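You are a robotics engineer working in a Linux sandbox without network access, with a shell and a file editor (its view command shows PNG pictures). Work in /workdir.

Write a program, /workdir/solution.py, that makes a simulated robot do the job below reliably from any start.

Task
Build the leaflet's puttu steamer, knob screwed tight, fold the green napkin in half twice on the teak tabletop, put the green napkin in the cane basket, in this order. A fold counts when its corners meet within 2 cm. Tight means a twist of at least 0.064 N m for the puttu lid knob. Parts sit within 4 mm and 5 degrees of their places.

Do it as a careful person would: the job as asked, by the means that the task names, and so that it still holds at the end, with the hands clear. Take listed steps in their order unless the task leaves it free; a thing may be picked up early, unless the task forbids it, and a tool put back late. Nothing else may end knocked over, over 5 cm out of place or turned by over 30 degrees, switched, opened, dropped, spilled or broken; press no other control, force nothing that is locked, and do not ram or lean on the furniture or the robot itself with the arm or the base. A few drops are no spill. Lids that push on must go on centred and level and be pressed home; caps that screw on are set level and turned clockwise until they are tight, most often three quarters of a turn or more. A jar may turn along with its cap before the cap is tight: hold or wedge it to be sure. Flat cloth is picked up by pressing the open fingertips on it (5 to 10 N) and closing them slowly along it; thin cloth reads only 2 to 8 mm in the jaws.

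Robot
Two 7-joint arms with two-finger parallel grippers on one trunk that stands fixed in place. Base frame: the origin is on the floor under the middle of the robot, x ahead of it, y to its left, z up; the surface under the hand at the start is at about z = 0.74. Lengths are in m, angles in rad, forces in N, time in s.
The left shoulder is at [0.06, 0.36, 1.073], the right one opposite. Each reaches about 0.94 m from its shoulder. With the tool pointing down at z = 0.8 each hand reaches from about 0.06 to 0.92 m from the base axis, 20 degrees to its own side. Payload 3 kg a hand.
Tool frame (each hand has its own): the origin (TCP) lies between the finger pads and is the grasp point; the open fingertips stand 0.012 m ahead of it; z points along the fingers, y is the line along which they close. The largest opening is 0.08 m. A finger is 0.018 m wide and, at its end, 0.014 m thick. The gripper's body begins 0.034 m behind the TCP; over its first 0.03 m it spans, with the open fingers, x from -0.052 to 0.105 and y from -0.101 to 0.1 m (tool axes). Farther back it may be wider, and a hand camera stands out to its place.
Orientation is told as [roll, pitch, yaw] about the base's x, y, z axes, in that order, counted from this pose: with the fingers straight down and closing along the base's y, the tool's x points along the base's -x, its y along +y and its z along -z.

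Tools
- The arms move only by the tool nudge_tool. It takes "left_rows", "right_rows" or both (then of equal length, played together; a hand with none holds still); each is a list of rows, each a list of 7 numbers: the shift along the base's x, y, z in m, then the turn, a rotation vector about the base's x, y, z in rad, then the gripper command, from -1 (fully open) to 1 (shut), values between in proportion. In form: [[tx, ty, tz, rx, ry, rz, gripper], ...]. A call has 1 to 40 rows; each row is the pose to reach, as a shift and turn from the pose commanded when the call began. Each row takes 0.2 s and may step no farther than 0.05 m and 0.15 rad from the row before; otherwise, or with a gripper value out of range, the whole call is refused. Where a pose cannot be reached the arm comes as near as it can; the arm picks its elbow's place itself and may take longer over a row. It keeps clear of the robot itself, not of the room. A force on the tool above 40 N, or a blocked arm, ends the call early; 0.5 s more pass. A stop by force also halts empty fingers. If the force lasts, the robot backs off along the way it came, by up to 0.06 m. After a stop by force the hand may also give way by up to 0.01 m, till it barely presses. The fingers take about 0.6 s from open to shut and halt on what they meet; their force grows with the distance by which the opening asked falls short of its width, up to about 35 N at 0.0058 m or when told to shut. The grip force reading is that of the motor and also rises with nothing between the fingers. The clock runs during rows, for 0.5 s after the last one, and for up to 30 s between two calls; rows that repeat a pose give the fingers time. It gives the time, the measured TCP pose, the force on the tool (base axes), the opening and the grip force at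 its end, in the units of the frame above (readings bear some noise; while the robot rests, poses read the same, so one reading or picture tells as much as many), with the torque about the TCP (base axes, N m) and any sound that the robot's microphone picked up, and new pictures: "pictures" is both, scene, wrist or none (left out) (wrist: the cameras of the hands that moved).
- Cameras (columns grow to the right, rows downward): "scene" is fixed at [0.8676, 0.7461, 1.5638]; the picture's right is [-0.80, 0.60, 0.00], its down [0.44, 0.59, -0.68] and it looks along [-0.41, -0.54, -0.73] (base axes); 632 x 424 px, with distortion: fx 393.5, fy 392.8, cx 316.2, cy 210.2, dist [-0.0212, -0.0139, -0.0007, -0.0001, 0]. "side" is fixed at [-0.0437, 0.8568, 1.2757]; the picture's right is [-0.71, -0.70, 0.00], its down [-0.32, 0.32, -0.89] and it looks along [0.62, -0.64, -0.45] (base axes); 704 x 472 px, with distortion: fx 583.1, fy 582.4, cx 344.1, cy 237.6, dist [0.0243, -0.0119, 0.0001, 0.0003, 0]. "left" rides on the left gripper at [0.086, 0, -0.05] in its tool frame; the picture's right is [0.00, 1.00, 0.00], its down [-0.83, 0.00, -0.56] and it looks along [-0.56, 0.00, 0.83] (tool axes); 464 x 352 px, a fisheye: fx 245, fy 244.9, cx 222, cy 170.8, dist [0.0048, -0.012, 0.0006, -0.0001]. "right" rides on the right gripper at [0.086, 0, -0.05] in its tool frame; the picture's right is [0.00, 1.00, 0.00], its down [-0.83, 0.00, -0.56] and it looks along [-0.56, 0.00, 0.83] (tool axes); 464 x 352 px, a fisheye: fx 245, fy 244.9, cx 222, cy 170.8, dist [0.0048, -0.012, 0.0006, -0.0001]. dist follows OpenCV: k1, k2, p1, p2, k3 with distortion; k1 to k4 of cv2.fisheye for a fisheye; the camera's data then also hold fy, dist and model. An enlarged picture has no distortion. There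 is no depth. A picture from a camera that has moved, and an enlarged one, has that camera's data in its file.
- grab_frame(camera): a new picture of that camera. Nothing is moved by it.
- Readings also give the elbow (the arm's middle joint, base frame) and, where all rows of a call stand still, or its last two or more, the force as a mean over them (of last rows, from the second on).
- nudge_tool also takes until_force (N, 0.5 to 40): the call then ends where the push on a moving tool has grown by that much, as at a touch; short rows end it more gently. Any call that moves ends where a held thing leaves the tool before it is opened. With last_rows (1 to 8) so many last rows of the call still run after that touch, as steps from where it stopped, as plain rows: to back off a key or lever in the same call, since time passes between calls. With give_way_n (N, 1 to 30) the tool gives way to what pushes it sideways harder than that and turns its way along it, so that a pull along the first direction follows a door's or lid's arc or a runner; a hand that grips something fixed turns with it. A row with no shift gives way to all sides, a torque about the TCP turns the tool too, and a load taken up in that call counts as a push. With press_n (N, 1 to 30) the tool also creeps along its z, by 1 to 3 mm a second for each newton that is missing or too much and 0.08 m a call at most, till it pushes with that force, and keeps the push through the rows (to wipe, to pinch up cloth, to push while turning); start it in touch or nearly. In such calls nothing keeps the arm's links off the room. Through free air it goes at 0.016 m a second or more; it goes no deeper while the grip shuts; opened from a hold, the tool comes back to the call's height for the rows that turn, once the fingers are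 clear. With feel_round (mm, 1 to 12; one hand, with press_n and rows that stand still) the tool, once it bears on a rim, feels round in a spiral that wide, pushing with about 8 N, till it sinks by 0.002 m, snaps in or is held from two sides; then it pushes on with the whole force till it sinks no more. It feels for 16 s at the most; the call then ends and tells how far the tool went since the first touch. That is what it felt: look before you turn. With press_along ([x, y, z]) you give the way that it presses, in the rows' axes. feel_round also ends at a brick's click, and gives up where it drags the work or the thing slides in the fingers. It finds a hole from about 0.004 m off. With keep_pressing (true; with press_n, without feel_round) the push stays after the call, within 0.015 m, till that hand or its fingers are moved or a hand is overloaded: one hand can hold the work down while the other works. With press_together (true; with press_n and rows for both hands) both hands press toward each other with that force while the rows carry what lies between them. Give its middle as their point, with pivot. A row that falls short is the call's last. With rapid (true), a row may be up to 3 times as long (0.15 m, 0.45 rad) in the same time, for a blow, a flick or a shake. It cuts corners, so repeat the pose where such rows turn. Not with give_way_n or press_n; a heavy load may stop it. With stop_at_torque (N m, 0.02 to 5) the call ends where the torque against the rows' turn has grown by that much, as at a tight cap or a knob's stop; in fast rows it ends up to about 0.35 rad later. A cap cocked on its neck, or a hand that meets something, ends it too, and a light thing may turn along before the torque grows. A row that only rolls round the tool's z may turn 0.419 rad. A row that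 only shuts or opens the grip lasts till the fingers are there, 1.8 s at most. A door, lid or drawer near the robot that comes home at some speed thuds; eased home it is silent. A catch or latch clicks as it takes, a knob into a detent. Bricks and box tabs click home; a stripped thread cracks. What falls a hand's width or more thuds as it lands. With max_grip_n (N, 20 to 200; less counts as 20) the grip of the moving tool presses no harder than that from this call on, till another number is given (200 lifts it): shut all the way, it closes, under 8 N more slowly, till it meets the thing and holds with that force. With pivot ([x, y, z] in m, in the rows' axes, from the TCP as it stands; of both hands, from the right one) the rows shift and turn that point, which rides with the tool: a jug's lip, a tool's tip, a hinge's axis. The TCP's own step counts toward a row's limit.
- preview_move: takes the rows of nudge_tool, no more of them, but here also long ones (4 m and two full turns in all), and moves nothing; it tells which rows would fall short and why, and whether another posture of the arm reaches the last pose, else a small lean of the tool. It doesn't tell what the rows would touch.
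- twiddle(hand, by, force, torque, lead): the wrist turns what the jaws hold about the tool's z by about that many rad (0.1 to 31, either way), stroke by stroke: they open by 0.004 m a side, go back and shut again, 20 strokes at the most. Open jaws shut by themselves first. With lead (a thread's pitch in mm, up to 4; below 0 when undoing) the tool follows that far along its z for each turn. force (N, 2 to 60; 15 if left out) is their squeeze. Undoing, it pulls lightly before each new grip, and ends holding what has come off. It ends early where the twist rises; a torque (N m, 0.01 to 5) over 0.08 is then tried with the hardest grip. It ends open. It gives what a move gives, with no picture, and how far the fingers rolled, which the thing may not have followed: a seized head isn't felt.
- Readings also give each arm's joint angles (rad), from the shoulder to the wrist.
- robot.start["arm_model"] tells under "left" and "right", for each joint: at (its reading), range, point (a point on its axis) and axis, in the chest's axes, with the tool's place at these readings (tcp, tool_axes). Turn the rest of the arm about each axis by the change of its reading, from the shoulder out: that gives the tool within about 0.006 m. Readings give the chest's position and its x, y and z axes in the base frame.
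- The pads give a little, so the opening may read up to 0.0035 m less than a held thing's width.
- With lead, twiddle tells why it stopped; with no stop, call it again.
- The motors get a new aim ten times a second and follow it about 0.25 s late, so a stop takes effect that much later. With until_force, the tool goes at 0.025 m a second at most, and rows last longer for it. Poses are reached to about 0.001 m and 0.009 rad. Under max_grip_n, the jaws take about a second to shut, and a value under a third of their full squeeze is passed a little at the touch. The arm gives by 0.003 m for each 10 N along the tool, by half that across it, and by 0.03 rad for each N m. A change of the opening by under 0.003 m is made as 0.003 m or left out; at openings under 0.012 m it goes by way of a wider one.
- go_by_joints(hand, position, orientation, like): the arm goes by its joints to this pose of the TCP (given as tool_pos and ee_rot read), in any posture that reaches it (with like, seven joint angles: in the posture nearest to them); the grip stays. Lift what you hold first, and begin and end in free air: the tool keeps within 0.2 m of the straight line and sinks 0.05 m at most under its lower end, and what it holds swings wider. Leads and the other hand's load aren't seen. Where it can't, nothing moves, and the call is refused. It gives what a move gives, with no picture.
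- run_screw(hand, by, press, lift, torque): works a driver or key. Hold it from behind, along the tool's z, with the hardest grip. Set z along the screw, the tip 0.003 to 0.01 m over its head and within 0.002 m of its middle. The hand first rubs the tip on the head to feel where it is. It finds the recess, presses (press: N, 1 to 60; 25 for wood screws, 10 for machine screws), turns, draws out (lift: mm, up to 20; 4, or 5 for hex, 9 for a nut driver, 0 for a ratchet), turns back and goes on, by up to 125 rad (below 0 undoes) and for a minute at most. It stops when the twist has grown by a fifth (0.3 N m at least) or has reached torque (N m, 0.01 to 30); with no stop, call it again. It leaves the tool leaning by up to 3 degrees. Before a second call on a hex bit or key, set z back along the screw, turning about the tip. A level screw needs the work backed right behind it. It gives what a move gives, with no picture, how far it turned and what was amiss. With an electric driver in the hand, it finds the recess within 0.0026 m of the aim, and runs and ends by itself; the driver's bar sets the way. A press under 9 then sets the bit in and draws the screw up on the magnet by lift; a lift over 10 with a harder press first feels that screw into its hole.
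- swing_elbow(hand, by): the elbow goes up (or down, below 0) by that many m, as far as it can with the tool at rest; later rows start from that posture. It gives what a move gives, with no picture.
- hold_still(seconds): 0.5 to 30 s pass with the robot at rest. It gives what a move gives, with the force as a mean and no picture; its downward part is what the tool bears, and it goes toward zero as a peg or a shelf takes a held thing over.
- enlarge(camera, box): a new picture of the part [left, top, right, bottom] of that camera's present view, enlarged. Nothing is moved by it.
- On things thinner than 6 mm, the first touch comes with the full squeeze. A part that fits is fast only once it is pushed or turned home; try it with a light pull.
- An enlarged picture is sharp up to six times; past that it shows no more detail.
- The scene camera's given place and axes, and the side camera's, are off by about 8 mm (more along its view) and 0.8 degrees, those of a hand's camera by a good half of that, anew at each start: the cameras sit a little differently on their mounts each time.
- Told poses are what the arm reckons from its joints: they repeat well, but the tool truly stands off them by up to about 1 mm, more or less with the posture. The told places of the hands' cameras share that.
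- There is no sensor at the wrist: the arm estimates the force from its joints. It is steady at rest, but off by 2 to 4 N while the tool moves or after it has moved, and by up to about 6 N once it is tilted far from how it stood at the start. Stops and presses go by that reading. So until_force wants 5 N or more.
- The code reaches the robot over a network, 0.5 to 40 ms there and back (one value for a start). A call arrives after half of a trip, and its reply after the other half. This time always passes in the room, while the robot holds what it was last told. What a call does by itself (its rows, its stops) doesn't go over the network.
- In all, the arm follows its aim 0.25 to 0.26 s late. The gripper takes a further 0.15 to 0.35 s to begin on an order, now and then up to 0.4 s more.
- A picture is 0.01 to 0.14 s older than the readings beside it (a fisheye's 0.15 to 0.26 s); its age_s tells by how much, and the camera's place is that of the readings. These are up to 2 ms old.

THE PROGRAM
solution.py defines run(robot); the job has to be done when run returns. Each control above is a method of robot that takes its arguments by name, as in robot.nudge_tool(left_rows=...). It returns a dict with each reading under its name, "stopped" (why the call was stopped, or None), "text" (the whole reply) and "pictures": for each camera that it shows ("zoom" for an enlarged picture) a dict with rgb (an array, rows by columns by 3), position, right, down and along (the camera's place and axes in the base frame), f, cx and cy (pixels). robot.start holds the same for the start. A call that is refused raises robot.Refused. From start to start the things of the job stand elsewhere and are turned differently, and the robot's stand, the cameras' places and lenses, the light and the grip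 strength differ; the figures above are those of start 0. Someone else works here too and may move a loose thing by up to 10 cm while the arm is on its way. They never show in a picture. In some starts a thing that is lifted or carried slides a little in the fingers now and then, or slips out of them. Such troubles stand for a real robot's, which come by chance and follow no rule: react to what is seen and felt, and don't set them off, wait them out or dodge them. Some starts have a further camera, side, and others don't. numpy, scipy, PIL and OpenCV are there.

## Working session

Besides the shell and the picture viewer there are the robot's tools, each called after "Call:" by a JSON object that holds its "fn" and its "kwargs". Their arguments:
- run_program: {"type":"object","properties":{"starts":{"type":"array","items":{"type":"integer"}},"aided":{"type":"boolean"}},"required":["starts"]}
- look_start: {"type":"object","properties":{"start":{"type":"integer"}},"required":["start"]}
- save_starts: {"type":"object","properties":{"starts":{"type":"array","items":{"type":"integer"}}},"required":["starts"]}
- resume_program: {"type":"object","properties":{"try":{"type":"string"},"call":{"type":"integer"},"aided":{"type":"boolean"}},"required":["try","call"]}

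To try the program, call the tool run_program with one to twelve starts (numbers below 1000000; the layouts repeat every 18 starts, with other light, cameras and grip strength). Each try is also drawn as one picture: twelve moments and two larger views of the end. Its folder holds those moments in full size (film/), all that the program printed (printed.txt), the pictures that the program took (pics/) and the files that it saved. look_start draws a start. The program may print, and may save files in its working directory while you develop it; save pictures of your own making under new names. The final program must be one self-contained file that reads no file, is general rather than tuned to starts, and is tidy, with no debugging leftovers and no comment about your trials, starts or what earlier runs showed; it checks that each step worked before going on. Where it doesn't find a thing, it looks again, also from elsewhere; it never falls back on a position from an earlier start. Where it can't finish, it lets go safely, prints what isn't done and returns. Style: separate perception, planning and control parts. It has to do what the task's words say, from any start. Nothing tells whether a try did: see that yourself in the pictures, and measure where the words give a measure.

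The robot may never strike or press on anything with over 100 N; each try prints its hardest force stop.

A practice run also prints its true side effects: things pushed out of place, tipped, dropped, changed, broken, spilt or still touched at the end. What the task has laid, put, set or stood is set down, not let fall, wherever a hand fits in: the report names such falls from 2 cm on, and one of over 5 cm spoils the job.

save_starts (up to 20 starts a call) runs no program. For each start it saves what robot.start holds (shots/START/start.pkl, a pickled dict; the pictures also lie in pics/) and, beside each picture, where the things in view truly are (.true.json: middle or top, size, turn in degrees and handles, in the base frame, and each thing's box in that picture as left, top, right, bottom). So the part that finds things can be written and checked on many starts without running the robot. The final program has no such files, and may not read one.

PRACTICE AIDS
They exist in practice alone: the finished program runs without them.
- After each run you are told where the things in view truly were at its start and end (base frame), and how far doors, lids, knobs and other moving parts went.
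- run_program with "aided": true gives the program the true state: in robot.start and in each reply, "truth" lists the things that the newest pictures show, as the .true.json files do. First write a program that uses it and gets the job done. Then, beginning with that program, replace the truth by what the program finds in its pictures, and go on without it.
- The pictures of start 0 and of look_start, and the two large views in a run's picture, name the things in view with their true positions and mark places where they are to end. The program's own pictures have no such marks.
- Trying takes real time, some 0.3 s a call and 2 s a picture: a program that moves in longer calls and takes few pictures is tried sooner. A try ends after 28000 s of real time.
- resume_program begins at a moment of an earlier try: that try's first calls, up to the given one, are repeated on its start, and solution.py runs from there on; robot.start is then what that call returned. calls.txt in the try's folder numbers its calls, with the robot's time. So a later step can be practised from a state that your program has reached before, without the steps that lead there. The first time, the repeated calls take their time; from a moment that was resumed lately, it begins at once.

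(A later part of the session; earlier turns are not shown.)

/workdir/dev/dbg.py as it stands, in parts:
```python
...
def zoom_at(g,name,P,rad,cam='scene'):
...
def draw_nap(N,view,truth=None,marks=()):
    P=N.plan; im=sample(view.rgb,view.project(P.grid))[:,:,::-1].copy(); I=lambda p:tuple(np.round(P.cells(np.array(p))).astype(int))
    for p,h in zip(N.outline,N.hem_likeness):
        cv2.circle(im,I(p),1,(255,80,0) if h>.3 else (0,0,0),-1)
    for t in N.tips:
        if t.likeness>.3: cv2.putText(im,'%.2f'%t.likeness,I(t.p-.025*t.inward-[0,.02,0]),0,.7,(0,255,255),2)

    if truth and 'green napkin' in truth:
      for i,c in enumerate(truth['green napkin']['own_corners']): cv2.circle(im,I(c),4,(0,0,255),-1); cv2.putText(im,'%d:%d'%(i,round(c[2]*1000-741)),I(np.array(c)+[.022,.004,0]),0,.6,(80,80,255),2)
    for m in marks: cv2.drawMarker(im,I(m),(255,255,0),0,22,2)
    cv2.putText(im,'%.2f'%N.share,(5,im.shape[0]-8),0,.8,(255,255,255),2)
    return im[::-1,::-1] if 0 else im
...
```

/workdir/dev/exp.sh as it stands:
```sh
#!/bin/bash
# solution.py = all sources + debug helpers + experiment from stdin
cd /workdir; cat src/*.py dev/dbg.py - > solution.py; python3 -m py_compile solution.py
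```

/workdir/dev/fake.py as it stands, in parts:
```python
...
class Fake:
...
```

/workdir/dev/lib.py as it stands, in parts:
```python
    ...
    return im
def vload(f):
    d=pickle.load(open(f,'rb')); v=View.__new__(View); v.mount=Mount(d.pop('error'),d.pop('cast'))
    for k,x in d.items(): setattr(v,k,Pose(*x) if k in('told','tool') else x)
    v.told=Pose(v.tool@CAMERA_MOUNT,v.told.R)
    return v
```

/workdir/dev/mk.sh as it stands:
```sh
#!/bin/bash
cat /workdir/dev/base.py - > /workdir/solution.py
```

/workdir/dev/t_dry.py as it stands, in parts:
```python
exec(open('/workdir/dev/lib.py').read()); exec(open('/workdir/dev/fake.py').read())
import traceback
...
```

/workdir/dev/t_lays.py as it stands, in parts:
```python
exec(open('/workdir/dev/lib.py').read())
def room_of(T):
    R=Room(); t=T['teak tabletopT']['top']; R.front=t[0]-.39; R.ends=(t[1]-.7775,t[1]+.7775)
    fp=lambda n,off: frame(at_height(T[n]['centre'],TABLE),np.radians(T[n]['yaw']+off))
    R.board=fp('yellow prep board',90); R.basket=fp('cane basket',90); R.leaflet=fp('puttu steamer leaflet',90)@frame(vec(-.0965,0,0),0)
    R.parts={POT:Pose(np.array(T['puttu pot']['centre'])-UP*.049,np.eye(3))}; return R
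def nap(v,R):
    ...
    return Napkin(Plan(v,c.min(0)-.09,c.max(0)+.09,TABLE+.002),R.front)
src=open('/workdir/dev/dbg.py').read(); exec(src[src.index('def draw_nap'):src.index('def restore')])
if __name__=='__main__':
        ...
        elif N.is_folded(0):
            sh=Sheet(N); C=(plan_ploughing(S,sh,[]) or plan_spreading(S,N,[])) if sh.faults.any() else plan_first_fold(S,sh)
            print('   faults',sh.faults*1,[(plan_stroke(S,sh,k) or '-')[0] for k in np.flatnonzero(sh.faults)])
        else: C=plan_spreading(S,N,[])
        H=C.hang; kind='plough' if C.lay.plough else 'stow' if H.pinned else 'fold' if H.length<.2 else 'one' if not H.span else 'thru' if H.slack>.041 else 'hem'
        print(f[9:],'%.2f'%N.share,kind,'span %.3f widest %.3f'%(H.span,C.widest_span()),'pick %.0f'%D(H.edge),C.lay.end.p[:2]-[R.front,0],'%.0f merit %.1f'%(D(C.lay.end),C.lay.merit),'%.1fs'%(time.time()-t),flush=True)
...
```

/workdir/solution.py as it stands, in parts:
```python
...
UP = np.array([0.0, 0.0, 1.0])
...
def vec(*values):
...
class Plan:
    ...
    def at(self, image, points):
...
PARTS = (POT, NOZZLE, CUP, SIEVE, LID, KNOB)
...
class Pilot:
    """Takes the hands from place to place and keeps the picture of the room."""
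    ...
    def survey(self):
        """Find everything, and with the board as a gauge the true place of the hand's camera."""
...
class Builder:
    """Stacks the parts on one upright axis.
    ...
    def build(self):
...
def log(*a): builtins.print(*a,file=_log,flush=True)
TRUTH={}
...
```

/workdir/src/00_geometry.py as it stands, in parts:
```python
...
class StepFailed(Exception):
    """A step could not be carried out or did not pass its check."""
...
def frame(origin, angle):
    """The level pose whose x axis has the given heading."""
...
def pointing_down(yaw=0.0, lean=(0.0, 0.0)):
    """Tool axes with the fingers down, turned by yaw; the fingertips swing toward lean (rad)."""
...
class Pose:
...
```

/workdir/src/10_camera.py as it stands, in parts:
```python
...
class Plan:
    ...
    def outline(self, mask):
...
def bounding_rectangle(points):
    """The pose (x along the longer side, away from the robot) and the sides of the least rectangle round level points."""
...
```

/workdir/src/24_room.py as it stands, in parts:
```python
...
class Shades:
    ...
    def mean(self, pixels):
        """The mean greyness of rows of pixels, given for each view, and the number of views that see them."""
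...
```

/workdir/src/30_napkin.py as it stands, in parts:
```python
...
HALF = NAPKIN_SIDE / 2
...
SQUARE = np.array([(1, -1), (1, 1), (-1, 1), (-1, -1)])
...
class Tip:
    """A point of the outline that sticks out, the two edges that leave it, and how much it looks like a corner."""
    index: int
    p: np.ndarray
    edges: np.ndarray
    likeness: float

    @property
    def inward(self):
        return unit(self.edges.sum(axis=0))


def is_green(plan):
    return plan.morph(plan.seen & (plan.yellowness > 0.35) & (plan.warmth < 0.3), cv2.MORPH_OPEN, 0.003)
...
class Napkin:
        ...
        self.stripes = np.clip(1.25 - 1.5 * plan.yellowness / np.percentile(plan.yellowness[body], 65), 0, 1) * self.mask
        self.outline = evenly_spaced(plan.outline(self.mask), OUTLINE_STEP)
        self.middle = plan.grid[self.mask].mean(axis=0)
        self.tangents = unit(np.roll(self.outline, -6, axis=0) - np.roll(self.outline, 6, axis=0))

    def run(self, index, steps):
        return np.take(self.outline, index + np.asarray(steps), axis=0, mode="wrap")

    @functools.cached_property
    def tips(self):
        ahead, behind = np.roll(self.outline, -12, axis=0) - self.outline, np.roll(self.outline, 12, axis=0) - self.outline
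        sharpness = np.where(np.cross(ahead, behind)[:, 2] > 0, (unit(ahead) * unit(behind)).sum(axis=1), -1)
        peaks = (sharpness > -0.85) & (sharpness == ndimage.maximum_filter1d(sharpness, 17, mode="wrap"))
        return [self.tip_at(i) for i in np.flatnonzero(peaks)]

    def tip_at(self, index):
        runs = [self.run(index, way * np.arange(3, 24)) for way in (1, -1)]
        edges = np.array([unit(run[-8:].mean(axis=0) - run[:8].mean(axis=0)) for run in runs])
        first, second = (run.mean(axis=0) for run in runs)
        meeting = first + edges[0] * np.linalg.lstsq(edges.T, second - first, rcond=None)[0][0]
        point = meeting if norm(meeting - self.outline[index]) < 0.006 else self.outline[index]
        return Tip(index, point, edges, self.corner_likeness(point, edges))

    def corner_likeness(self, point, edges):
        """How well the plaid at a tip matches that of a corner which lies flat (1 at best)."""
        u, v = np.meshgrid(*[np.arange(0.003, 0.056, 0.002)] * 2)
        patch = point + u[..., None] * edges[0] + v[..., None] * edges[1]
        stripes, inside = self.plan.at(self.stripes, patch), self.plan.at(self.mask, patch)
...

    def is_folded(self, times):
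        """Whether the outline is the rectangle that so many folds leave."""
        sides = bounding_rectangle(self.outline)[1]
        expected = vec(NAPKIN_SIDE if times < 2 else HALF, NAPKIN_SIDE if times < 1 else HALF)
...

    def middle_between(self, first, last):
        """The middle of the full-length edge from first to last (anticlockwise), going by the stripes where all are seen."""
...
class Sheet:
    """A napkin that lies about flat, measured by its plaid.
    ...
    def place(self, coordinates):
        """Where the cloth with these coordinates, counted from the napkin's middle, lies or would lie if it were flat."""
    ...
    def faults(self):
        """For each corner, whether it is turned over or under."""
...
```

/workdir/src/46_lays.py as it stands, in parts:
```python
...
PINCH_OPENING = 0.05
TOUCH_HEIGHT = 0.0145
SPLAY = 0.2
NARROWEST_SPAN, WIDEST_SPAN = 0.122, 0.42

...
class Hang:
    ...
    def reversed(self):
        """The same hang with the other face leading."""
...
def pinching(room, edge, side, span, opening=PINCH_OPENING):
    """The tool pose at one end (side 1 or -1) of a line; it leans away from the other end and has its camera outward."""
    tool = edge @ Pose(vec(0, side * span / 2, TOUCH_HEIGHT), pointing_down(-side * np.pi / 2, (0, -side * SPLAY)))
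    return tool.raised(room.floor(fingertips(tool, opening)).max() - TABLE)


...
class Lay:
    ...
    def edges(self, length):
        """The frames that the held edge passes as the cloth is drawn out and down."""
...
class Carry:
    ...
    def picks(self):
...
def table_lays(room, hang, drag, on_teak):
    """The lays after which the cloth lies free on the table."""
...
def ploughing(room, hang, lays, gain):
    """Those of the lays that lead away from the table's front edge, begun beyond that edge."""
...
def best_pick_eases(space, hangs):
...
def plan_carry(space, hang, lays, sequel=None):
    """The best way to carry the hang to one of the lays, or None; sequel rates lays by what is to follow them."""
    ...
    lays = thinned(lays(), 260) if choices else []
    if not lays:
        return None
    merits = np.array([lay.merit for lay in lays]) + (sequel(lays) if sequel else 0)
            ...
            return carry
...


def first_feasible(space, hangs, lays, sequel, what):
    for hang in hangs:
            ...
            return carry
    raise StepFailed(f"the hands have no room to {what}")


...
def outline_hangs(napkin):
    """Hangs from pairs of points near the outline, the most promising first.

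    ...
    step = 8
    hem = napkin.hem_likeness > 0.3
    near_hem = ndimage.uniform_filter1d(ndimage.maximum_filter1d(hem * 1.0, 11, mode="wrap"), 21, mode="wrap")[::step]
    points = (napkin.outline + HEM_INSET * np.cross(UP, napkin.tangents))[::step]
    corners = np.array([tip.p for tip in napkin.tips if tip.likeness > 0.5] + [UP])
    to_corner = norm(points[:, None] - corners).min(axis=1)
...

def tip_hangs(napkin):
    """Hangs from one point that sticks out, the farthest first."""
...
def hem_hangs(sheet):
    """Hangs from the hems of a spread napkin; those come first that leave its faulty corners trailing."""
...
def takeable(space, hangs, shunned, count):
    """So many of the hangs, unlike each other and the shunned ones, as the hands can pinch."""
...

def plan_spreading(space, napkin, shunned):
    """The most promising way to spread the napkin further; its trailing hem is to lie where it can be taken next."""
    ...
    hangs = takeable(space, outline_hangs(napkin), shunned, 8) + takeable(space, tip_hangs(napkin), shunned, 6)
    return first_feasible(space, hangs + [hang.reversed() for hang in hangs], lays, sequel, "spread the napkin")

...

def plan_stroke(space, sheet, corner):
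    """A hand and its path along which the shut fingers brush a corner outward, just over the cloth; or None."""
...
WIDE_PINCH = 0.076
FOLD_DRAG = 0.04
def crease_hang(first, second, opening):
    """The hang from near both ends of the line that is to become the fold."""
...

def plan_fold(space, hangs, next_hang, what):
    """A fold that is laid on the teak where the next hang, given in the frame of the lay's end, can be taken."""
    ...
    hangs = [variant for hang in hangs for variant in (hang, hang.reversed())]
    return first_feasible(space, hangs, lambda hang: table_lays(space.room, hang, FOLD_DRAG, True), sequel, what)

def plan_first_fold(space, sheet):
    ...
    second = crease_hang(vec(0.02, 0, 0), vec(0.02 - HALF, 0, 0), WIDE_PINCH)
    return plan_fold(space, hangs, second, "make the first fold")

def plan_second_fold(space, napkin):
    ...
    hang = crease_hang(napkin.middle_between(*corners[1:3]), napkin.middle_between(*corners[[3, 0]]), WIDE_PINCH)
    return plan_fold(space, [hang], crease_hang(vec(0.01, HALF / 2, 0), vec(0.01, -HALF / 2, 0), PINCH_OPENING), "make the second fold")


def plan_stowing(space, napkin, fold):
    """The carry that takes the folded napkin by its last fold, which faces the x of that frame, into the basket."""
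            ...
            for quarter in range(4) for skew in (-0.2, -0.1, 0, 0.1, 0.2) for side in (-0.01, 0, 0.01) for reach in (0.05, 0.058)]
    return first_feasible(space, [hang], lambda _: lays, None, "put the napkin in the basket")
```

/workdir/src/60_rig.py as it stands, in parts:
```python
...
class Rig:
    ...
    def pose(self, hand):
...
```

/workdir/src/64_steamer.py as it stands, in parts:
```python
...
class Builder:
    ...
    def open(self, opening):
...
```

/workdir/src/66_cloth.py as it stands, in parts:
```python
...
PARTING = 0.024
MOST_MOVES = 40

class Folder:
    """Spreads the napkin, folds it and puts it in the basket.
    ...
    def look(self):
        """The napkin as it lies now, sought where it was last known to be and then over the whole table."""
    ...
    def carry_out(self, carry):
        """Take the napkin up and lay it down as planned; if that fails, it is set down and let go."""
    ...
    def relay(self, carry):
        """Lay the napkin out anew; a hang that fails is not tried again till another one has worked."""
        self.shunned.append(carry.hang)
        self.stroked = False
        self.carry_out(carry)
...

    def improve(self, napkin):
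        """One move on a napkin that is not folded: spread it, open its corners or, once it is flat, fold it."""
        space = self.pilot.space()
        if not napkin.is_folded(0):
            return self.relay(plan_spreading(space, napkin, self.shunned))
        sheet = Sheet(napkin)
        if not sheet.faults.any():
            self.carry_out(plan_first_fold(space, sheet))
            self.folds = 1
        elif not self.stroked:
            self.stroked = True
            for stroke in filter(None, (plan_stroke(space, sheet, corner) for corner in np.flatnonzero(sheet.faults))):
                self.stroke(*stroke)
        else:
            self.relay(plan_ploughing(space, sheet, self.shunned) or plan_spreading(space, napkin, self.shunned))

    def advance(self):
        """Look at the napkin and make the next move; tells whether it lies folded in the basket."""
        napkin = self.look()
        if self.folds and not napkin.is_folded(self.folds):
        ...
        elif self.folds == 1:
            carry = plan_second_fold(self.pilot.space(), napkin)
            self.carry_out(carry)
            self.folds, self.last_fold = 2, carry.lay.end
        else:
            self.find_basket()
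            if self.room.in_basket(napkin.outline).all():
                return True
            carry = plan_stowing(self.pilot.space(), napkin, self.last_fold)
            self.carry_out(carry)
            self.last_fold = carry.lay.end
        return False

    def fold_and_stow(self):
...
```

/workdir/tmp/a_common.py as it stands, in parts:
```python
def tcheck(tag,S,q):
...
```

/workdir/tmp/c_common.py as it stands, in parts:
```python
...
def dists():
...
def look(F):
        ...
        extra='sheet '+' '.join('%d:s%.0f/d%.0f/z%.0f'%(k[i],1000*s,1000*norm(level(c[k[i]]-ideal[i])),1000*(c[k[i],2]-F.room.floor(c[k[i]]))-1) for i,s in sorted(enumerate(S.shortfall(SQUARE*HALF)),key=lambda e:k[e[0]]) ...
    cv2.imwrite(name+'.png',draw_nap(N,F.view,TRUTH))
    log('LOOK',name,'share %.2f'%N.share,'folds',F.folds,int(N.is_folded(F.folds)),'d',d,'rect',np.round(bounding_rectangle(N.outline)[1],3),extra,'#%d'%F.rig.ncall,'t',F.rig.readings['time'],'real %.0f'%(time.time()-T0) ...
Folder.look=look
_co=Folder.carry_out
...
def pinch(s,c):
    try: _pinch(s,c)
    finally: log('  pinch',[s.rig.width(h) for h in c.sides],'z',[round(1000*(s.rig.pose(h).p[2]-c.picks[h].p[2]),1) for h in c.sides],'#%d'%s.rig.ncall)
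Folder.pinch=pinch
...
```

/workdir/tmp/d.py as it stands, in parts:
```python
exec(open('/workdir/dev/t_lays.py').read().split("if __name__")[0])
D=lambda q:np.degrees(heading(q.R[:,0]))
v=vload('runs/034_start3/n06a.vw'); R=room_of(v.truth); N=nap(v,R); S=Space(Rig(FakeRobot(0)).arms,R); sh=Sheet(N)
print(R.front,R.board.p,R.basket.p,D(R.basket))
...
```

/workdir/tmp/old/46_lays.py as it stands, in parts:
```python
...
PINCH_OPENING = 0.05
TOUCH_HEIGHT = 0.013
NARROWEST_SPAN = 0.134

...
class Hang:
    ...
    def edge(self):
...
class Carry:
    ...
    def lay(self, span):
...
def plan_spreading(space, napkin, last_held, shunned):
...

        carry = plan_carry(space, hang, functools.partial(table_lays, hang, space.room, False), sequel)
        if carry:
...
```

```bash
cd /workdir; python3 - <<'E'
s=open('src/30_napkin.py').read()
a=s.index('    @functools.cached_property\n    def hem_likeness'); b=s.index('    def is_folded')
s=s[:a]+'''    @functools.cached_property
    def hem(self):
        """For each point of the outline, whether a stripe keeps beside it as it does along a hem."""
        depths = np.arange(0.006, 0.056, 0.002)
        across = self.plan.at(self.stripes, self.outline[:, None] + depths[:, None] * np.cross(UP, self.tangents)[:, None])
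        across = ndimage.median_filter(across, size=(17, 1), mode="wrap")
        likeness = np.array([across[:, np.abs(depths - margin) < 0.0035].mean(axis=1) - 2 * across[:, np.abs(depths - margin) > 0.009].mean(axis=1)
                             for margin in (0.022, 0.025, 0.032, 0.035)])
        steady = ndimage.grey_opening(likeness, size=(1, 23), mode="wrap").max(axis=0) > 0.3
        return ndimage.grey_closing(steady, size=13, mode="wrap")

'''+s[b:]
s=s.replace('''    @property
    def inward(self):''','''    @property
    def may_be_corner(self):
        return self.likeness > 0.5 or self.edges[0] @ self.edges[1] > 0

    @property
    def inward(self):''')
open('src/30_napkin.py','w').write(s)
s=open('src/46_lays.py').read()
s=s.replace("TOUCH_HEIGHT = 0.0145\nSPLAY = 0.2\n","TOUCH_HEIGHT = 0.013\n")
s=s.replace('''it leans away from the other end and has its camera outward."""
    tool = edge @ Pose(vec(0, side * span / 2, TOUCH_HEIGHT), pointing_down(-side * np.pi / 2, (0, -side * SPLAY)))
''','''it has its camera outward and leans away from a near other hand."""
    splay = np.interp(span, (0.0, NARROWEST_SPAN, 0.15, 0.21), (0.0, 0.2, 0.2, 0.0))
    tool = edge @ Pose(vec(0, side * span / 2, TOUCH_HEIGHT + 0.0075 * splay), pointing_down(-side * np.pi / 2, (0, -side * splay)))
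''')
s=s.replace("    hem = napkin.hem_likeness > 0.3\n","    hem = napkin.hem\n").replace("if tip.likeness > 0.5] + [UP])","if tip.may_be_corner] + [UP])")
a=s.index('def plan_spreading'); b=s.index('def plan_stroke')
s=s[:a]+'''def plan_relaying(space, hangs):
    """The first of the hangs that can be laid out, with its trailing hem where it can be taken next."""
    room = space.room

    def lays(hang):
        plain = table_lays(room, hang, 0.03, False)
        return plain + ploughing(room, hang, plain, 1.5 * (hang.span > 0.2 and hang.slack < 0.05))

    def sequel(hang, options):
        hems = [replace(hang, edge=lay.end @ frame(vec(0.025 - hang.length, hang.offset, 0), np.pi), span=0.22) for lay in options]
        return best_pick_eases(space, hems).clip(0, 0.7) * [1.2 + 0.4 * (hem.edge.R[0, 0] > -0.2) for hem in hems]

    return first_feasible(space, hangs + [hang.reversed() for hang in hangs], lays, sequel, "spread the napkin")


def plan_spreading(space, napkin, shunned):
    return plan_relaying(space, takeable(space, outline_hangs(napkin), shunned, 8) + takeable(space, tip_hangs(napkin), shunned, 6))


def plan_smoothing(space, sheet, shunned):
    """A way to hang the spread napkin from a hem and lay it out again, if possible over the table's edge."""
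    hangs = takeable(space, hem_hangs(sheet), shunned, 8)
    for hang in hangs:
        carry = plan_carry(space, hang, lambda: ploughing(space.room, hang, table_lays(space.room, hang, 0.03, False), 0.0))
        if carry:
            return carry
    return plan_relaying(space, hangs)


'''+s[b:]
a=s.index('def plan_fold('); b=s.index('def plan_stowing')
s=s[:a]+'''def plan_fold(space, hangs, next_line, next_opening, what):
    """A fold that is laid on the teak where the ends of the next line, given in the frame of the lay's end, can be pinched."""
    def sequel(_, lays):
        ease = best_pick_eases(space, [crease_hang(*(lay.end @ next_line), next_opening) for lay in lays])
        return np.where(ease > 0, 2 * ease, -np.inf)

    hangs = [variant for hang in hangs for variant in (hang, hang.reversed())]
    return first_feasible(space, hangs, lambda hang: table_lays(space.room, hang, FOLD_DRAG, True), sequel, what)


def plan_first_fold(space, sheet):
    hangs = [crease_hang(*sheet.place(np.outer((HALF, -HALF), axis)), PINCH_OPENING) for axis in np.eye(2)]
    return plan_fold(space, hangs, [(0.02, 0, 0), (0.02 - HALF, 0, 0)], WIDE_PINCH, "make the first fold")


def plan_second_fold(space, napkin):
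    middle, sides = bounding_rectangle(napkin.outline)
    corners = middle @ np.c_[SQUARE * sides / 2, np.zeros(4)]
    hang = crease_hang(napkin.middle_between(*corners[1:3]), napkin.middle_between(*corners[[3, 0]]), WIDE_PINCH)
    return plan_fold(space, [hang], [(0.01, HALF / 2, 0), (0.01, -HALF / 2, 0)], PINCH_OPENING, "make the second fold")


'''+s[b:]
open('src/46_lays.py','w').write(s)
s=open('src/66_cloth.py').read()
a=s.index('    def improve'); b=s.index('    def advance')
s=s[:a]+'''    def improve(self, napkin):
        """One move on a napkin that is not folded: spread it, open its corners or, once it is flat, fold it."""
        space, carry = self.pilot.space(), None
        if napkin.is_folded(0):
            sheet = Sheet(napkin)
            if sheet.faults.any() and not self.stroked:
                self.stroked = True
                for stroke in filter(None, (plan_stroke(space, sheet, corner) for corner in np.flatnonzero(sheet.faults))):
                    self.stroke(*stroke)
                return
            carry = None if sheet.faults.any() else plan_first_fold(space, sheet)
            if carry:
                self.carry_out(carry)
                self.folds = 1
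                return
            carry = plan_smoothing(space, sheet, self.shunned)
        self.relay(carry or plan_spreading(space, napkin, self.shunned))

'''+s[b:]
s=s.replace('''        self.shunned.append(carry.hang)
''','''        if carry is None:
            self.shunned = []
            raise StepFailed("the hands have no room to take the napkin")
        self.shunned.append(carry.hang)
''')
s=s.replace('''            carry = plan_second_fold(self.pilot.space(), napkin)
            self.carry_out(carry)
''','''            carry = plan_second_fold(self.pilot.space(), napkin)
            if carry is None:
                self.folds = 0
                raise StepFailed("the hands have no room for the second fold")
            self.carry_out(carry)
''').replace('''            carry = plan_stowing(self.pilot.space(), napkin, self.last_fold)
''','''            carry = plan_stowing(self.pilot.space(), napkin, self.last_fold)
            if carry is None:
                self.folds = 0
                raise StepFailed("the hands have no room to put the napkin in the basket")
''')
open('src/66_cloth.py','w').write(s)
s=open('src/46_lays.py').read()
s=s.replace('def first_feasible(space, hangs, lays, sequel, what):','def first_feasible(space, hangs, lays, sequel=None):').replace('''    raise StepFailed(f"the hands have no room to {what}")''','    return None')
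s=s.replace(', sequel, "spread the napkin")',', sequel)').replace('next_opening, what):','next_opening):').replace('True), sequel, what)','True), sequel)').replace(', "make the first fold")',')').replace(', "make the second fold")',')').replace(', None, "put the napkin in the basket")',')')
s=s.replace('''    hangs = takeable(space, hem_hangs(sheet), shunned, 8)
    for hang in hangs:
        carry = plan_carry(space, hang, lambda: ploughing(space.room, hang, table_lays(space.room, hang, 0.03, False), 0.0))
        if carry:
            return carry
    return plan_relaying(space, hangs)
''','''    room, hangs = space.room, takeable(space, hem_hangs(sheet), shunned, 8)
    return first_feasible(space, hangs, lambda hang: ploughing(room, hang, table_lays(room, hang, 0.03, False), 0.0)) or plan_relaying(space, hangs)
''')
open('src/46_lays.py','w').write(s)
E
sed -i 's/N.hem_likeness/N.hem/' dev/dbg.py; sed -i 's/(plan_ploughing(S,sh,\[\]) or/(plan_smoothing(S,sh,[]) or/; s/        H=C.hang; kind/        if C is None: print(f,"NONE"); continue\n        H=C.hang; kind/' dev/t_lays.py
python3 dev/t_lays.py runs/034_start{0,3,9,13}/n0[1-6]?.vw 2>&1 | tail -40;python3 dev/tile.py 6 300 tmp/pl/*.png
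```

```text
start0/n01a.vw 0.18 thru span 0.151 widest 0.353 pick -122 [0.0975 0.037 ] 180 merit -0.8 1.6s
start0/n02a.vw 0.43 plough span 0.230 widest 0.270 pick 13 [0.4161 0.0151] -8 merit 1.1 1.7s
start0/n03a.vw 0.71 hem span 0.176 widest 0.216 pick 161 [ 0.0825 -0.003 ] 180 merit -0.3 2.0s
start0/n04a.vw 0.39 thru span 0.204 widest 0.420 pick 29 [0.4025 0.037 ] 0 merit -0.5 1.6s
start0/n05a.vw 0.35 hem span 0.132 widest 0.172 pick 14 [0.4161 0.0789] 7 merit -0.0 1.7s
   faults [1 0 0 1] ['-', '-']
start0/n06a.vw 0.91 plough span 0.253 widest 0.253 pick -48 [ 0.3968 -0.0119] -15 merit -0.4 1.9s
start3/n01a.vw 0.21 thru span 0.219 widest 0.420 pick -40 [0.4475 0.0895] 0 merit -0.0 1.7s
start3/n02a.vw 0.40 thru span 0.338 widest 0.420 pick 28 [0.4011 0.1114] 7 merit -0.1 1.8s
start3/n03a.vw 0.58 hem span 0.133 widest 0.173 pick -108 [0.0825 0.1295] 180 merit -0.0 2.2s
start3/n04a.vw 0.58 thru span 0.363 widest 0.406 pick 107 [0.0825 0.0495] 180 merit -0.3 1.9s
start3/n05a.vw 0.57 hem span 0.236 widest 0.276 pick 108 [0.0825 0.0695] 180 merit -0.0 2.0s
   faults [1 0 1 1] ['right', 'right', 'left']
start3/n06a.vw 0.93 plough span 0.254 widest 0.254 pick 6 [0.4625 0.0695] 0 merit 0.0 1.7s
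start9/n01a.vw 0.21 thru span 0.216 widest 0.420 pick 18 [0.3725 0.0775] 0 merit -0.1 1.5s
start9/n02a.vw 0.24 thru span 0.126 widest 0.420 pick 158 [0.0839 0.1594] 172 merit -0.4 1.9s
start9/n03a.vw 0.32 hem span 0.171 widest 0.211 pick -112 [0.0525 0.0975] 180 merit -0.0 3.6s
start9/n04a.vw 0.26 hem span 0.212 widest 0.252 pick -121 [0.0525 0.0975] 180 merit -0.3 1.5s
start9/n05a.vw 0.29 hem span 0.126 widest 0.166 pick 58 [0.3861 0.1356] -8 merit -0.0 1.7s
start9/n06a.vw 0.30 thru span 0.150 widest 0.353 pick -159 [0.0525 0.0975] 180 merit -0.3 1.6s
start13/n01a.vw 0.19 thru span 0.180 widest 0.240 pick 7 [0.4418 0.0386] -15 merit -0.3 1.6s
start13/n02a.vw 0.39 thru span 0.266 widest 0.343 pick -131 [0.1813 0.3271] 120 merit -1.3 1.8s
start13/n03a.vw 0.72 hem span 0.253 widest 0.293 pick -5 [0.4551 0.0182] -30 merit -0.7 1.8s
   faults [0 0 0 0] []
start13/n04a.vw 0.91 fold span 0.316 widest 0.316 pick -18 [0.4123 0.0402] -30 merit -0.3 1.5s
start13/n05b.vw 0.48 fold span 0.144 widest 0.144 pick 0 [0.387 0.082] 0 merit -0.0 1.2s
start13/n06c.vw 0.28 hem span 0.126 widest 0.166 pick -93 [0.0525 0.162 ] 180 merit -0.0 2.1s
```

View /workdir/tmp/a.png

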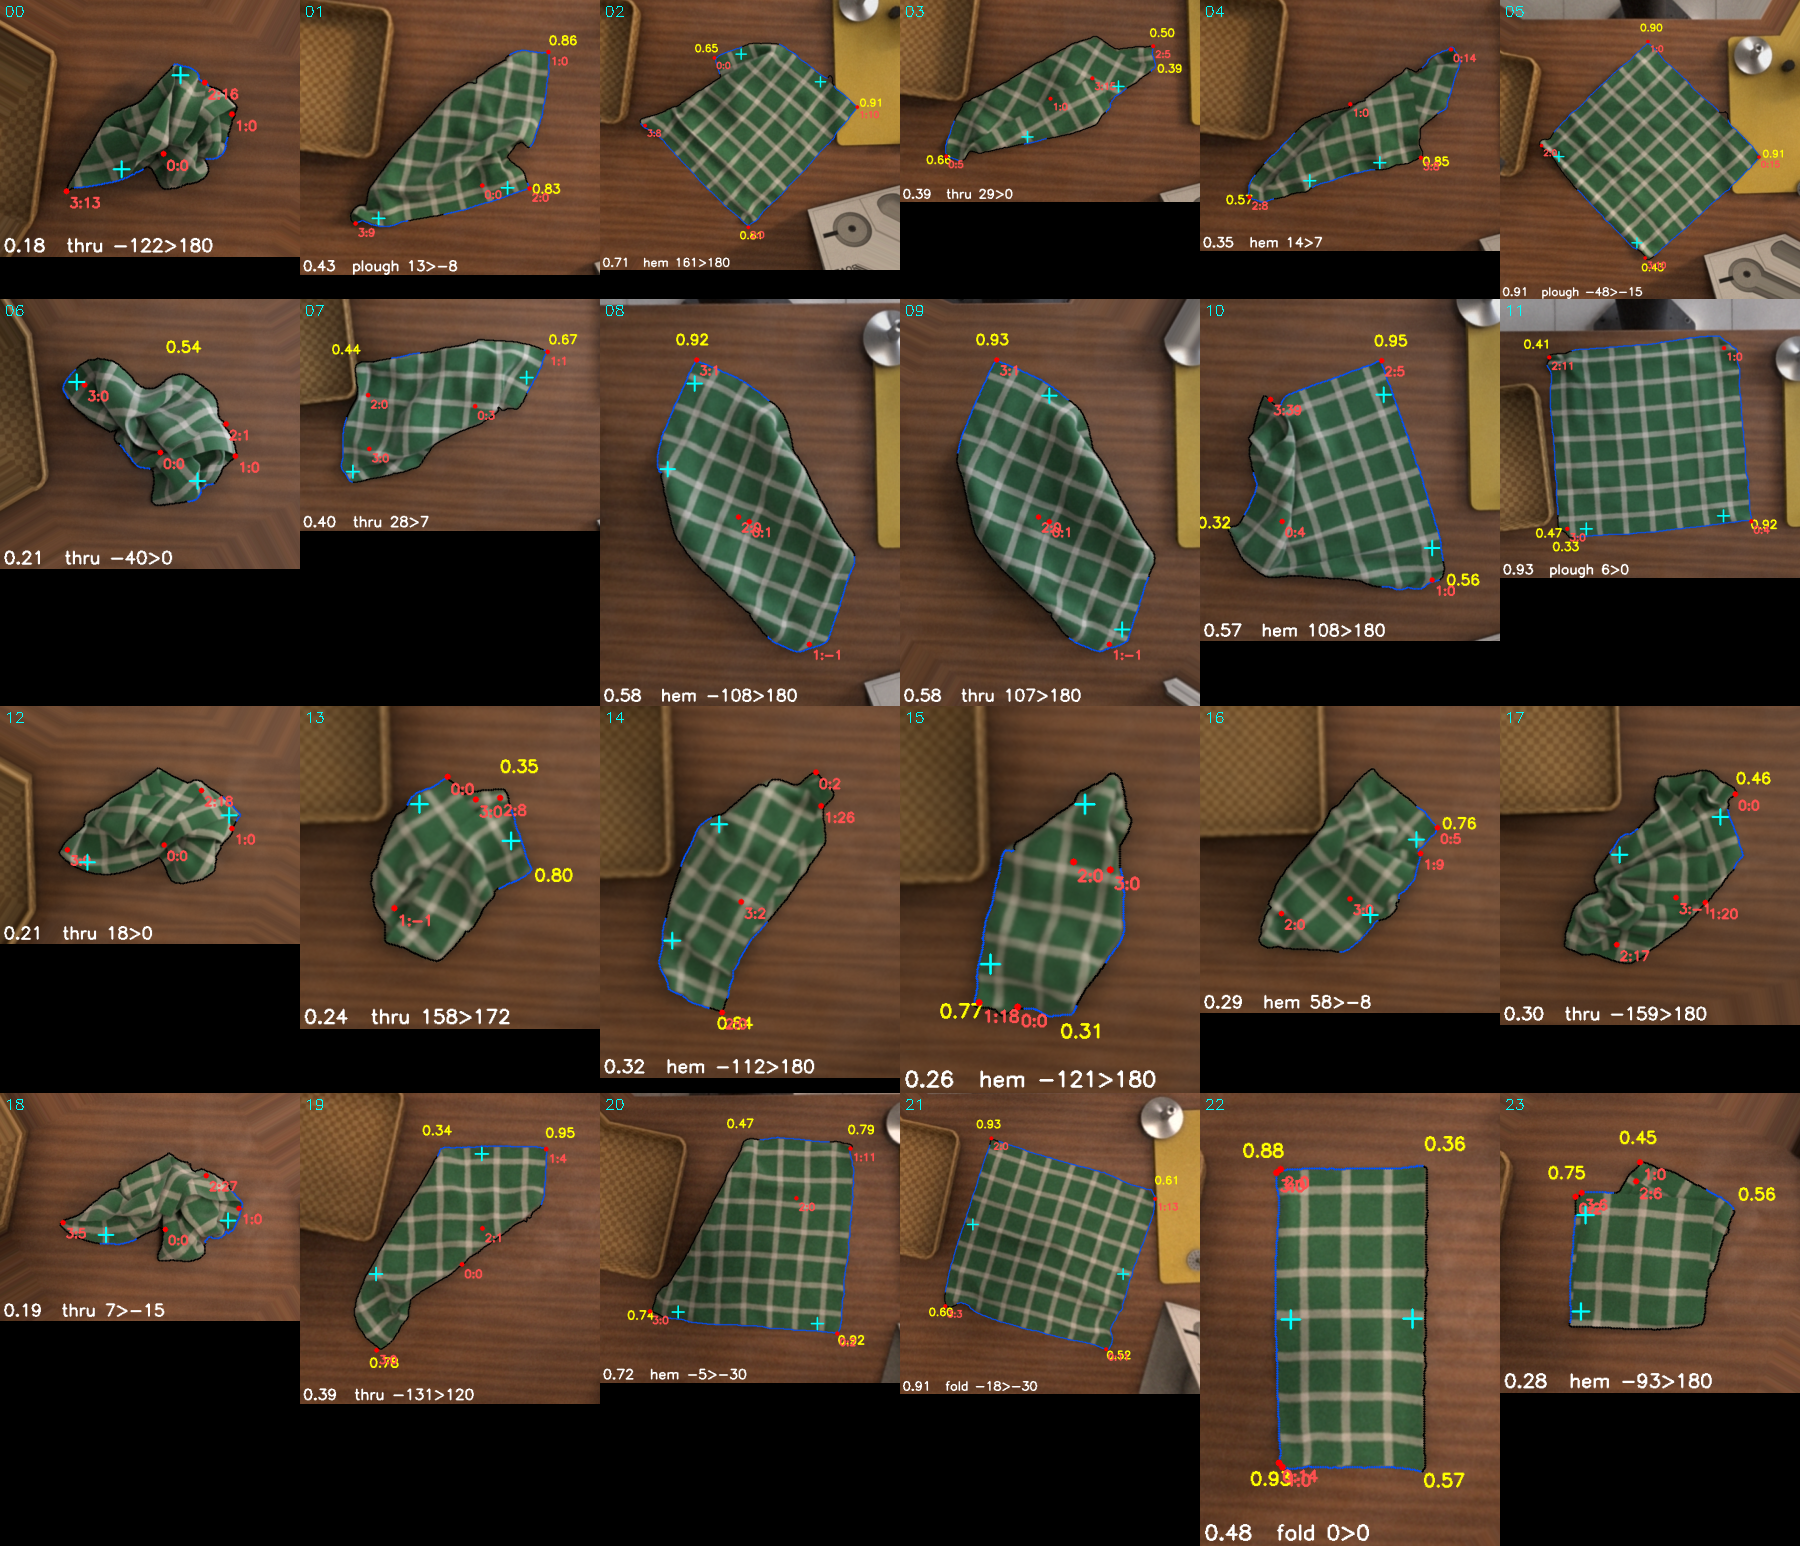

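```bash
cd /workdir; cat > tmp/e_f1.py <<'E'
@guarded
def run(P):
    import traceback
    KEEP[0]=False
    P.survey(); log('mount',P.mount.error*1000,'front',P.room.front)
    for S in PARTS: tcheck('survey',S,P.room.parts.get(S))
    B=Builder(P)
    try: B.build(); log('BUILT t',P.rig.readings['time'],'#%d'%P.rig.ncall)
    except Exception: log(traceback.format_exc())
    F=Folder(P); F.fold_and_stow(); log('STOWED',dists()[1])
E
sed -i 's/^MOST_MOVES = 40/MOST_MOVES = 14/' src/66_cloth.py
cat tmp/a_common.py tmp/c_common.py tmp/e_f1.py | dev/exp.sh
cat > tmp/dry.py <<'E'
import os; os.makedirs('/workdir/tmp/dry',exist_ok=True); os.chdir('/workdir/tmp/dry')
exec(open('/workdir/solution.py').read()); exec(open('/workdir/dev/fake.py').read())
src=open('/workdir/dev/lib.py').read(); exec(src[src.index('def vload'):])
src=open('/workdir/dev/t_lays.py').read(); exec(src[src.index('def room_of'):src.index('src=open')])
files=iter(['034_start3/n01a','034_start3/n05a','034_start3/n06a','034_start3/n06a','034_start0/n07a','034_start0/n08b','034_start0/n09c','034_start13/n07d'])
P=Pilot(Fake(9)); P.rig.ncall=0
def see(F,points):
    F.view=v=vload('/workdir/runs/%s.vw'%next(files)); TRUTH.update(v.truth); vars(P.room).update(vars(room_of(TRUTH))); N=nap(v,P.room); P.room.napkin=N.outline[::10]
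    P.look(P.room.napkin,.07,(.52,.46),(1.5,1.35,1.2)); return N
Folder.see=see; P.room.napkin=np.ones((3,3)); find_basket=lambda v:P.room.basket
F=Folder(P)
for i in range(8): F.advance()
E
python3 tmp/dry.py; cut -c1-220 tmp/dry/log.txt
```

```text
The napkin does not lie neatly folded, so it is spread again.
  #1 t=2.5 go_by_joints 
  #2 t=5.0 go_by_joints 
  #3 t=6.0 hold_still 
  #4 t=6.0 grab_frame 
  #5 t=6.0 enlarge 
LOOK n01 share 0.21 folds 0 0 d [47, 100, 105, 142, 205, 233] rect [0.249 0.161]  #5 t 6.0 real 0
 PLAN thru span 0.219 pick -40 end [0.4475 0.0895] ang 0 sweep 40 run 0.43 {'left': 1, 'right': -1}
  #6 t=8.5 go_by_joints 
  #7 t=11.0 go_by_joints 
  #8 t=12.3 nudge_tool 
  #9 t=13.4 nudge_tool 
  #10 t=14.7 nudge_tool 
  #11 t=16.4 nudge_tool 
  pinch [0.002, 0.002] z [np.float64(4.0), np.float64(4.0)] #11
  #12 t=22.5 nudge_tool 
  #13 t=28.2 nudge_tool 
  taut 0.219 -> 0.405
  #14 t=34.1 nudge_tool 
  #15 t=35.2 nudge_tool 
  #16 t=36.3 nudge_tool 
  #17 t=37.4 nudge_tool 
  #18 t=39.9 go_by_joints 
  #19 t=42.4 go_by_joints 
  #20 t=43.4 hold_still 
  #21 t=43.4 enlarge 
LOOK n02 share 0.57 folds 0 0 d [176, 183, 236, 278, 330, 358] rect [0.338 0.294]  #21 t 43.4 real 3
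 PLAN hem span 0.236 pick 108 end [0.0825 0.0695] ang 180 sweep 72 run 0.43 {'left': -1, 'right': 1}
  #22 t=45.9 go_by_joints 
  #23 t=48.4 go_by_joints 
  #24 t=49.7 nudge_tool 
  #25 t=50.8 nudge_tool 
  #26 t=52.1 nudge_tool 
  #27 t=53.8 nudge_tool 
  pinch [0.002, 0.002] z [np.float64(4.0), np.float64(4.0)] #27
  #28 t=60.5 nudge_tool 
  #29 t=62.0 nudge_tool 
  taut 0.236 -> 0.261
  #30 t=67.9 nudge_tool 
  #31 t=69.0 nudge_tool 
  #32 t=70.1 nudge_tool 
  #33 t=71.2 nudge_tool 
  #34 t=73.7 go_by_joints 
  #35 t=76.2 go_by_joints 
  #36 t=77.2 hold_still 
  #37 t=77.2 enlarge 
LOOK n03 share 0.93 folds 0 1 d [318, 322, 323, 338, 440, 478] rect [0.355 0.353] sheet 0:s4/d2/z4 1:s21/d34/z0 2:s13/d16/z11 3:s16/d24/z0 #37 t 77.2 real 5
 STROKE right [ 0.6875 -0.1537  0.7565]
  #38 t=79.7 go_by_joints 
  #39 t=82.2 go_by_joints 
  #40 t=83.1 nudge_tool 
  #41 t=84.6 nudge_tool 
  #42 t=87.9 nudge_tool 
  #43 t=88.8 nudge_tool 
 STROKE right [0.2817 0.1916 0.7565]
  #44 t=89.5 nudge_tool 
  #45 t=92.0 go_by_joints 
  #46 t=92.9 nudge_tool 
  #47 t=94.4 nudge_tool 
  #48 t=97.7 nudge_tool 
  #49 t=98.6 nudge_tool 
 STROKE left [ 0.313  -0.1797  0.7565]
  #50 t=99.3 nudge_tool 
  #51 t=101.8 go_by_joints 
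  #52 t=104.3 go_by_joints 
  #53 t=105.2 nudge_tool 
  #54 t=106.7 nudge_tool 
  #55 t=110.0 nudge_tool 
  #56 t=110.9 nudge_tool 
  #57 t=111.6 nudge_tool 
  #58 t=114.1 go_by_joints 
  #59 t=115.1 hold_still 
  #60 t=115.1 enlarge 
LOOK n04 share 0.93 folds 0 1 d [318, 322, 323, 338, 440, 478] rect [0.355 0.353] sheet 0:s4/d2/z4 1:s21/d34/z0 2:s13/d16/z11 3:s16/d24/z0 #60 t 115.1 real 6
 PLAN plough span 0.254 pick 6 end [0.4625 0.0695] ang 0 sweep -6 run 0.49 {'left': 1, 'right': -1}
  #61 t=117.6 go_by_joints 
  #62 t=120.1 go_by_joints 
  #63 t=121.4 nudge_tool 
  #64 t=122.5 nudge_tool 
  #65 t=123.8 nudge_tool 
  #66 t=125.5 nudge_tool 
  pinch [0.002, 0.002] z [np.float64(4.0), np.float64(4.0)] #66
  #67 t=131.6 nudge_tool 
  #68 t=138.3 nudge_tool 
  #69 t=139.4 nudge_tool 
  #70 t=140.5 nudge_tool 
  #71 t=141.6 nudge_tool 
  #72 t=144.1 go_by_joints 
  #73 t=145.0 nudge_tool 
  #74 t=147.5 go_by_joints 
  #75 t=148.5 hold_still 
  #76 t=148.5 enlarge 
LOOK n05 share 0.92 folds 0 1 d [333, 335, 338, 350, 472, 487] rect [0.357 0.344] sheet 0:s8/d5/z8 1:s8/d5/z0 2:s7/d5/z5 3:s11/d15/z11 #76 t 148.5 real 8
 PLAN fold span 0.311 pick -90 end [ 0.2134 -0.0292] ang -105 sweep -15 run 0.28 {'left': -1, 'right': 1}
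  #77 t=151.0 go_by_joints 
  #78 t=153.5 go_by_joints 
  #79 t=154.6 nudge_tool 
  #80 t=155.7 nudge_tool 
  #81 t=157.0 nudge_tool 
  #82 t=158.7 nudge_tool 
  pinch [0.002, 0.002] z [np.float64(4.0), np.float64(4.0)] #82
  #83 t=162.8 nudge_tool 
  #84 t=166.7 nudge_tool 
  #85 t=167.8 nudge_tool 
  #86 t=168.9 nudge_tool 
  #87 t=170.0 nudge_tool 
  #88 t=172.5 go_by_joints 
  #89 t=175.0 go_by_joints 
  #90 t=176.0 hold_still 
  #91 t=176.0 enlarge 
LOOK n06 share 0.48 folds 1 1 d [6, 19, 336, 338, 350, 352] rect [0.362 0.178]  #91 t 176.0 real 10
 PLAN fold span 0.142 pick 31 end [0.3617 0.05  ] ang 30 sweep -1 run 0.26 {'left': 1, 'right': -1}
  #92 t=178.5 go_by_joints 
  #93 t=181.0 go_by_joints 
  #94 t=182.3 nudge_tool 
  #95 t=183.4 nudge_tool 
  #96 t=184.7 nudge_tool 
  #97 t=187.0 nudge_tool 
  pinch [0.002, 0.002] z [np.float64(4.0), np.float64(4.0)] #97
  #98 t=190.7 nudge_tool 
  #99 t=194.6 nudge_tool 
  #100 t=195.7 nudge_tool 
  #101 t=196.8 nudge_tool 
  #102 t=197.9 nudge_tool 
  #103 t=200.4 go_by_joints 
  #104 t=202.9 go_by_joints 
  #105 t=203.9 hold_still 
  #106 t=203.9 enlarge 
LOOK n07 share 0.25 folds 2 1 d [6, 10, 11, 32, 41, 41] rect [0.188 0.184]  #106 t 203.9 real 12
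  #107 t=206.4 go_by_joints 
  #108 t=207.4 hold_still 
  #109 t=207.4 enlarge 
 PLAN stow span 0.149 pick 30 end [ 0.2501 -0.3281] ang -10 sweep -40 run 0.21 {'left': 1, 'right': -1}
  #110 t=209.9 go_by_joints 
  #111 t=212.4 go_by_joints 
  #112 t=213.7 nudge_tool 
  #113 t=214.8 nudge_tool 
  #114 t=216.1 nudge_tool 
  #115 t=218.4 nudge_tool 
  pinch [0.002, 0.002] z [np.float64(4.0), np.float64(4.0)] #115
  #116 t=223.9 nudge_tool 
  #117 t=227.4 nudge_tool 
  #118 t=228.5 nudge_tool 
  #119 t=229.6 nudge_tool 
  #120 t=230.7 nudge_tool 
  #121 t=233.2 go_by_joints 
  #122 t=235.7 go_by_joints 
  #123 t=236.7 hold_still 
  #124 t=236.7 enlarge 
LOOK n08 share 0.30 folds 2 0 d [17, 39, 174, 181, 190, 195] rect [0.243 0.211]  #124 t 236.7 real 13
PRINT The napkin does not lie neatly folded, so it is spread again.
 PLAN thru span 0.197 pick 167 end [0.0989 0.1239] ang 172 sweep 6 run 0.43 {'left': -1, 'right': 1}
  #125 t=239.2 go_by_joints 
  #126 t=241.7 nudge_tool 
  #127 t=243.0 nudge_tool 
  #128 t=244.1 nudge_tool 
  #129 t=245.4 nudge_tool 
  #130 t=247.1 nudge_tool 
  pinch [0.002, 0.002] z [np.float64(4.0), np.float64(4.0)] #130
  #131 t=254.0 nudge_tool 
  #132 t=260.1 nudge_tool 
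  taut 0.197 -> 0.405
  #133 t=266.0 nudge_tool 
  #134 t=267.1 nudge_tool 
  #135 t=268.2 nudge_tool 
  #136 t=269.3 nudge_tool 
```

```bash
cd /workdir; python3 - <<'E'
s=open('tmp/c_common.py').read()
s=s.replace("    cv2.imwrite(name+'.png',draw_nap(N,F.view,TRUTH))\n","    cv2.imwrite(name+'.png',draw_nap(N,F.view,TRUTH))\n    if N.is_folded(F.folds): zoom_at(F.rig,name+'_s',N.middle,.24 if F.folds<2 else .14)\n")
s=s.replace("[round(1000*(s.rig.pose(h).p[2]-c.picks[h].p[2]),1) for h in c.sides]","[round(1000*float(s.rig.pose(h).p[2]-c.picks[h].p[2]),1) for h in c.sides]")
open('tmp/c_common.py','w').write(s)
E
cat tmp/a_common.py tmp/c_common.py tmp/e_f1.py | dev/exp.sh; python3 tmp/dry.py
```

```text
The napkin does not lie neatly folded, so it is spread again.
```

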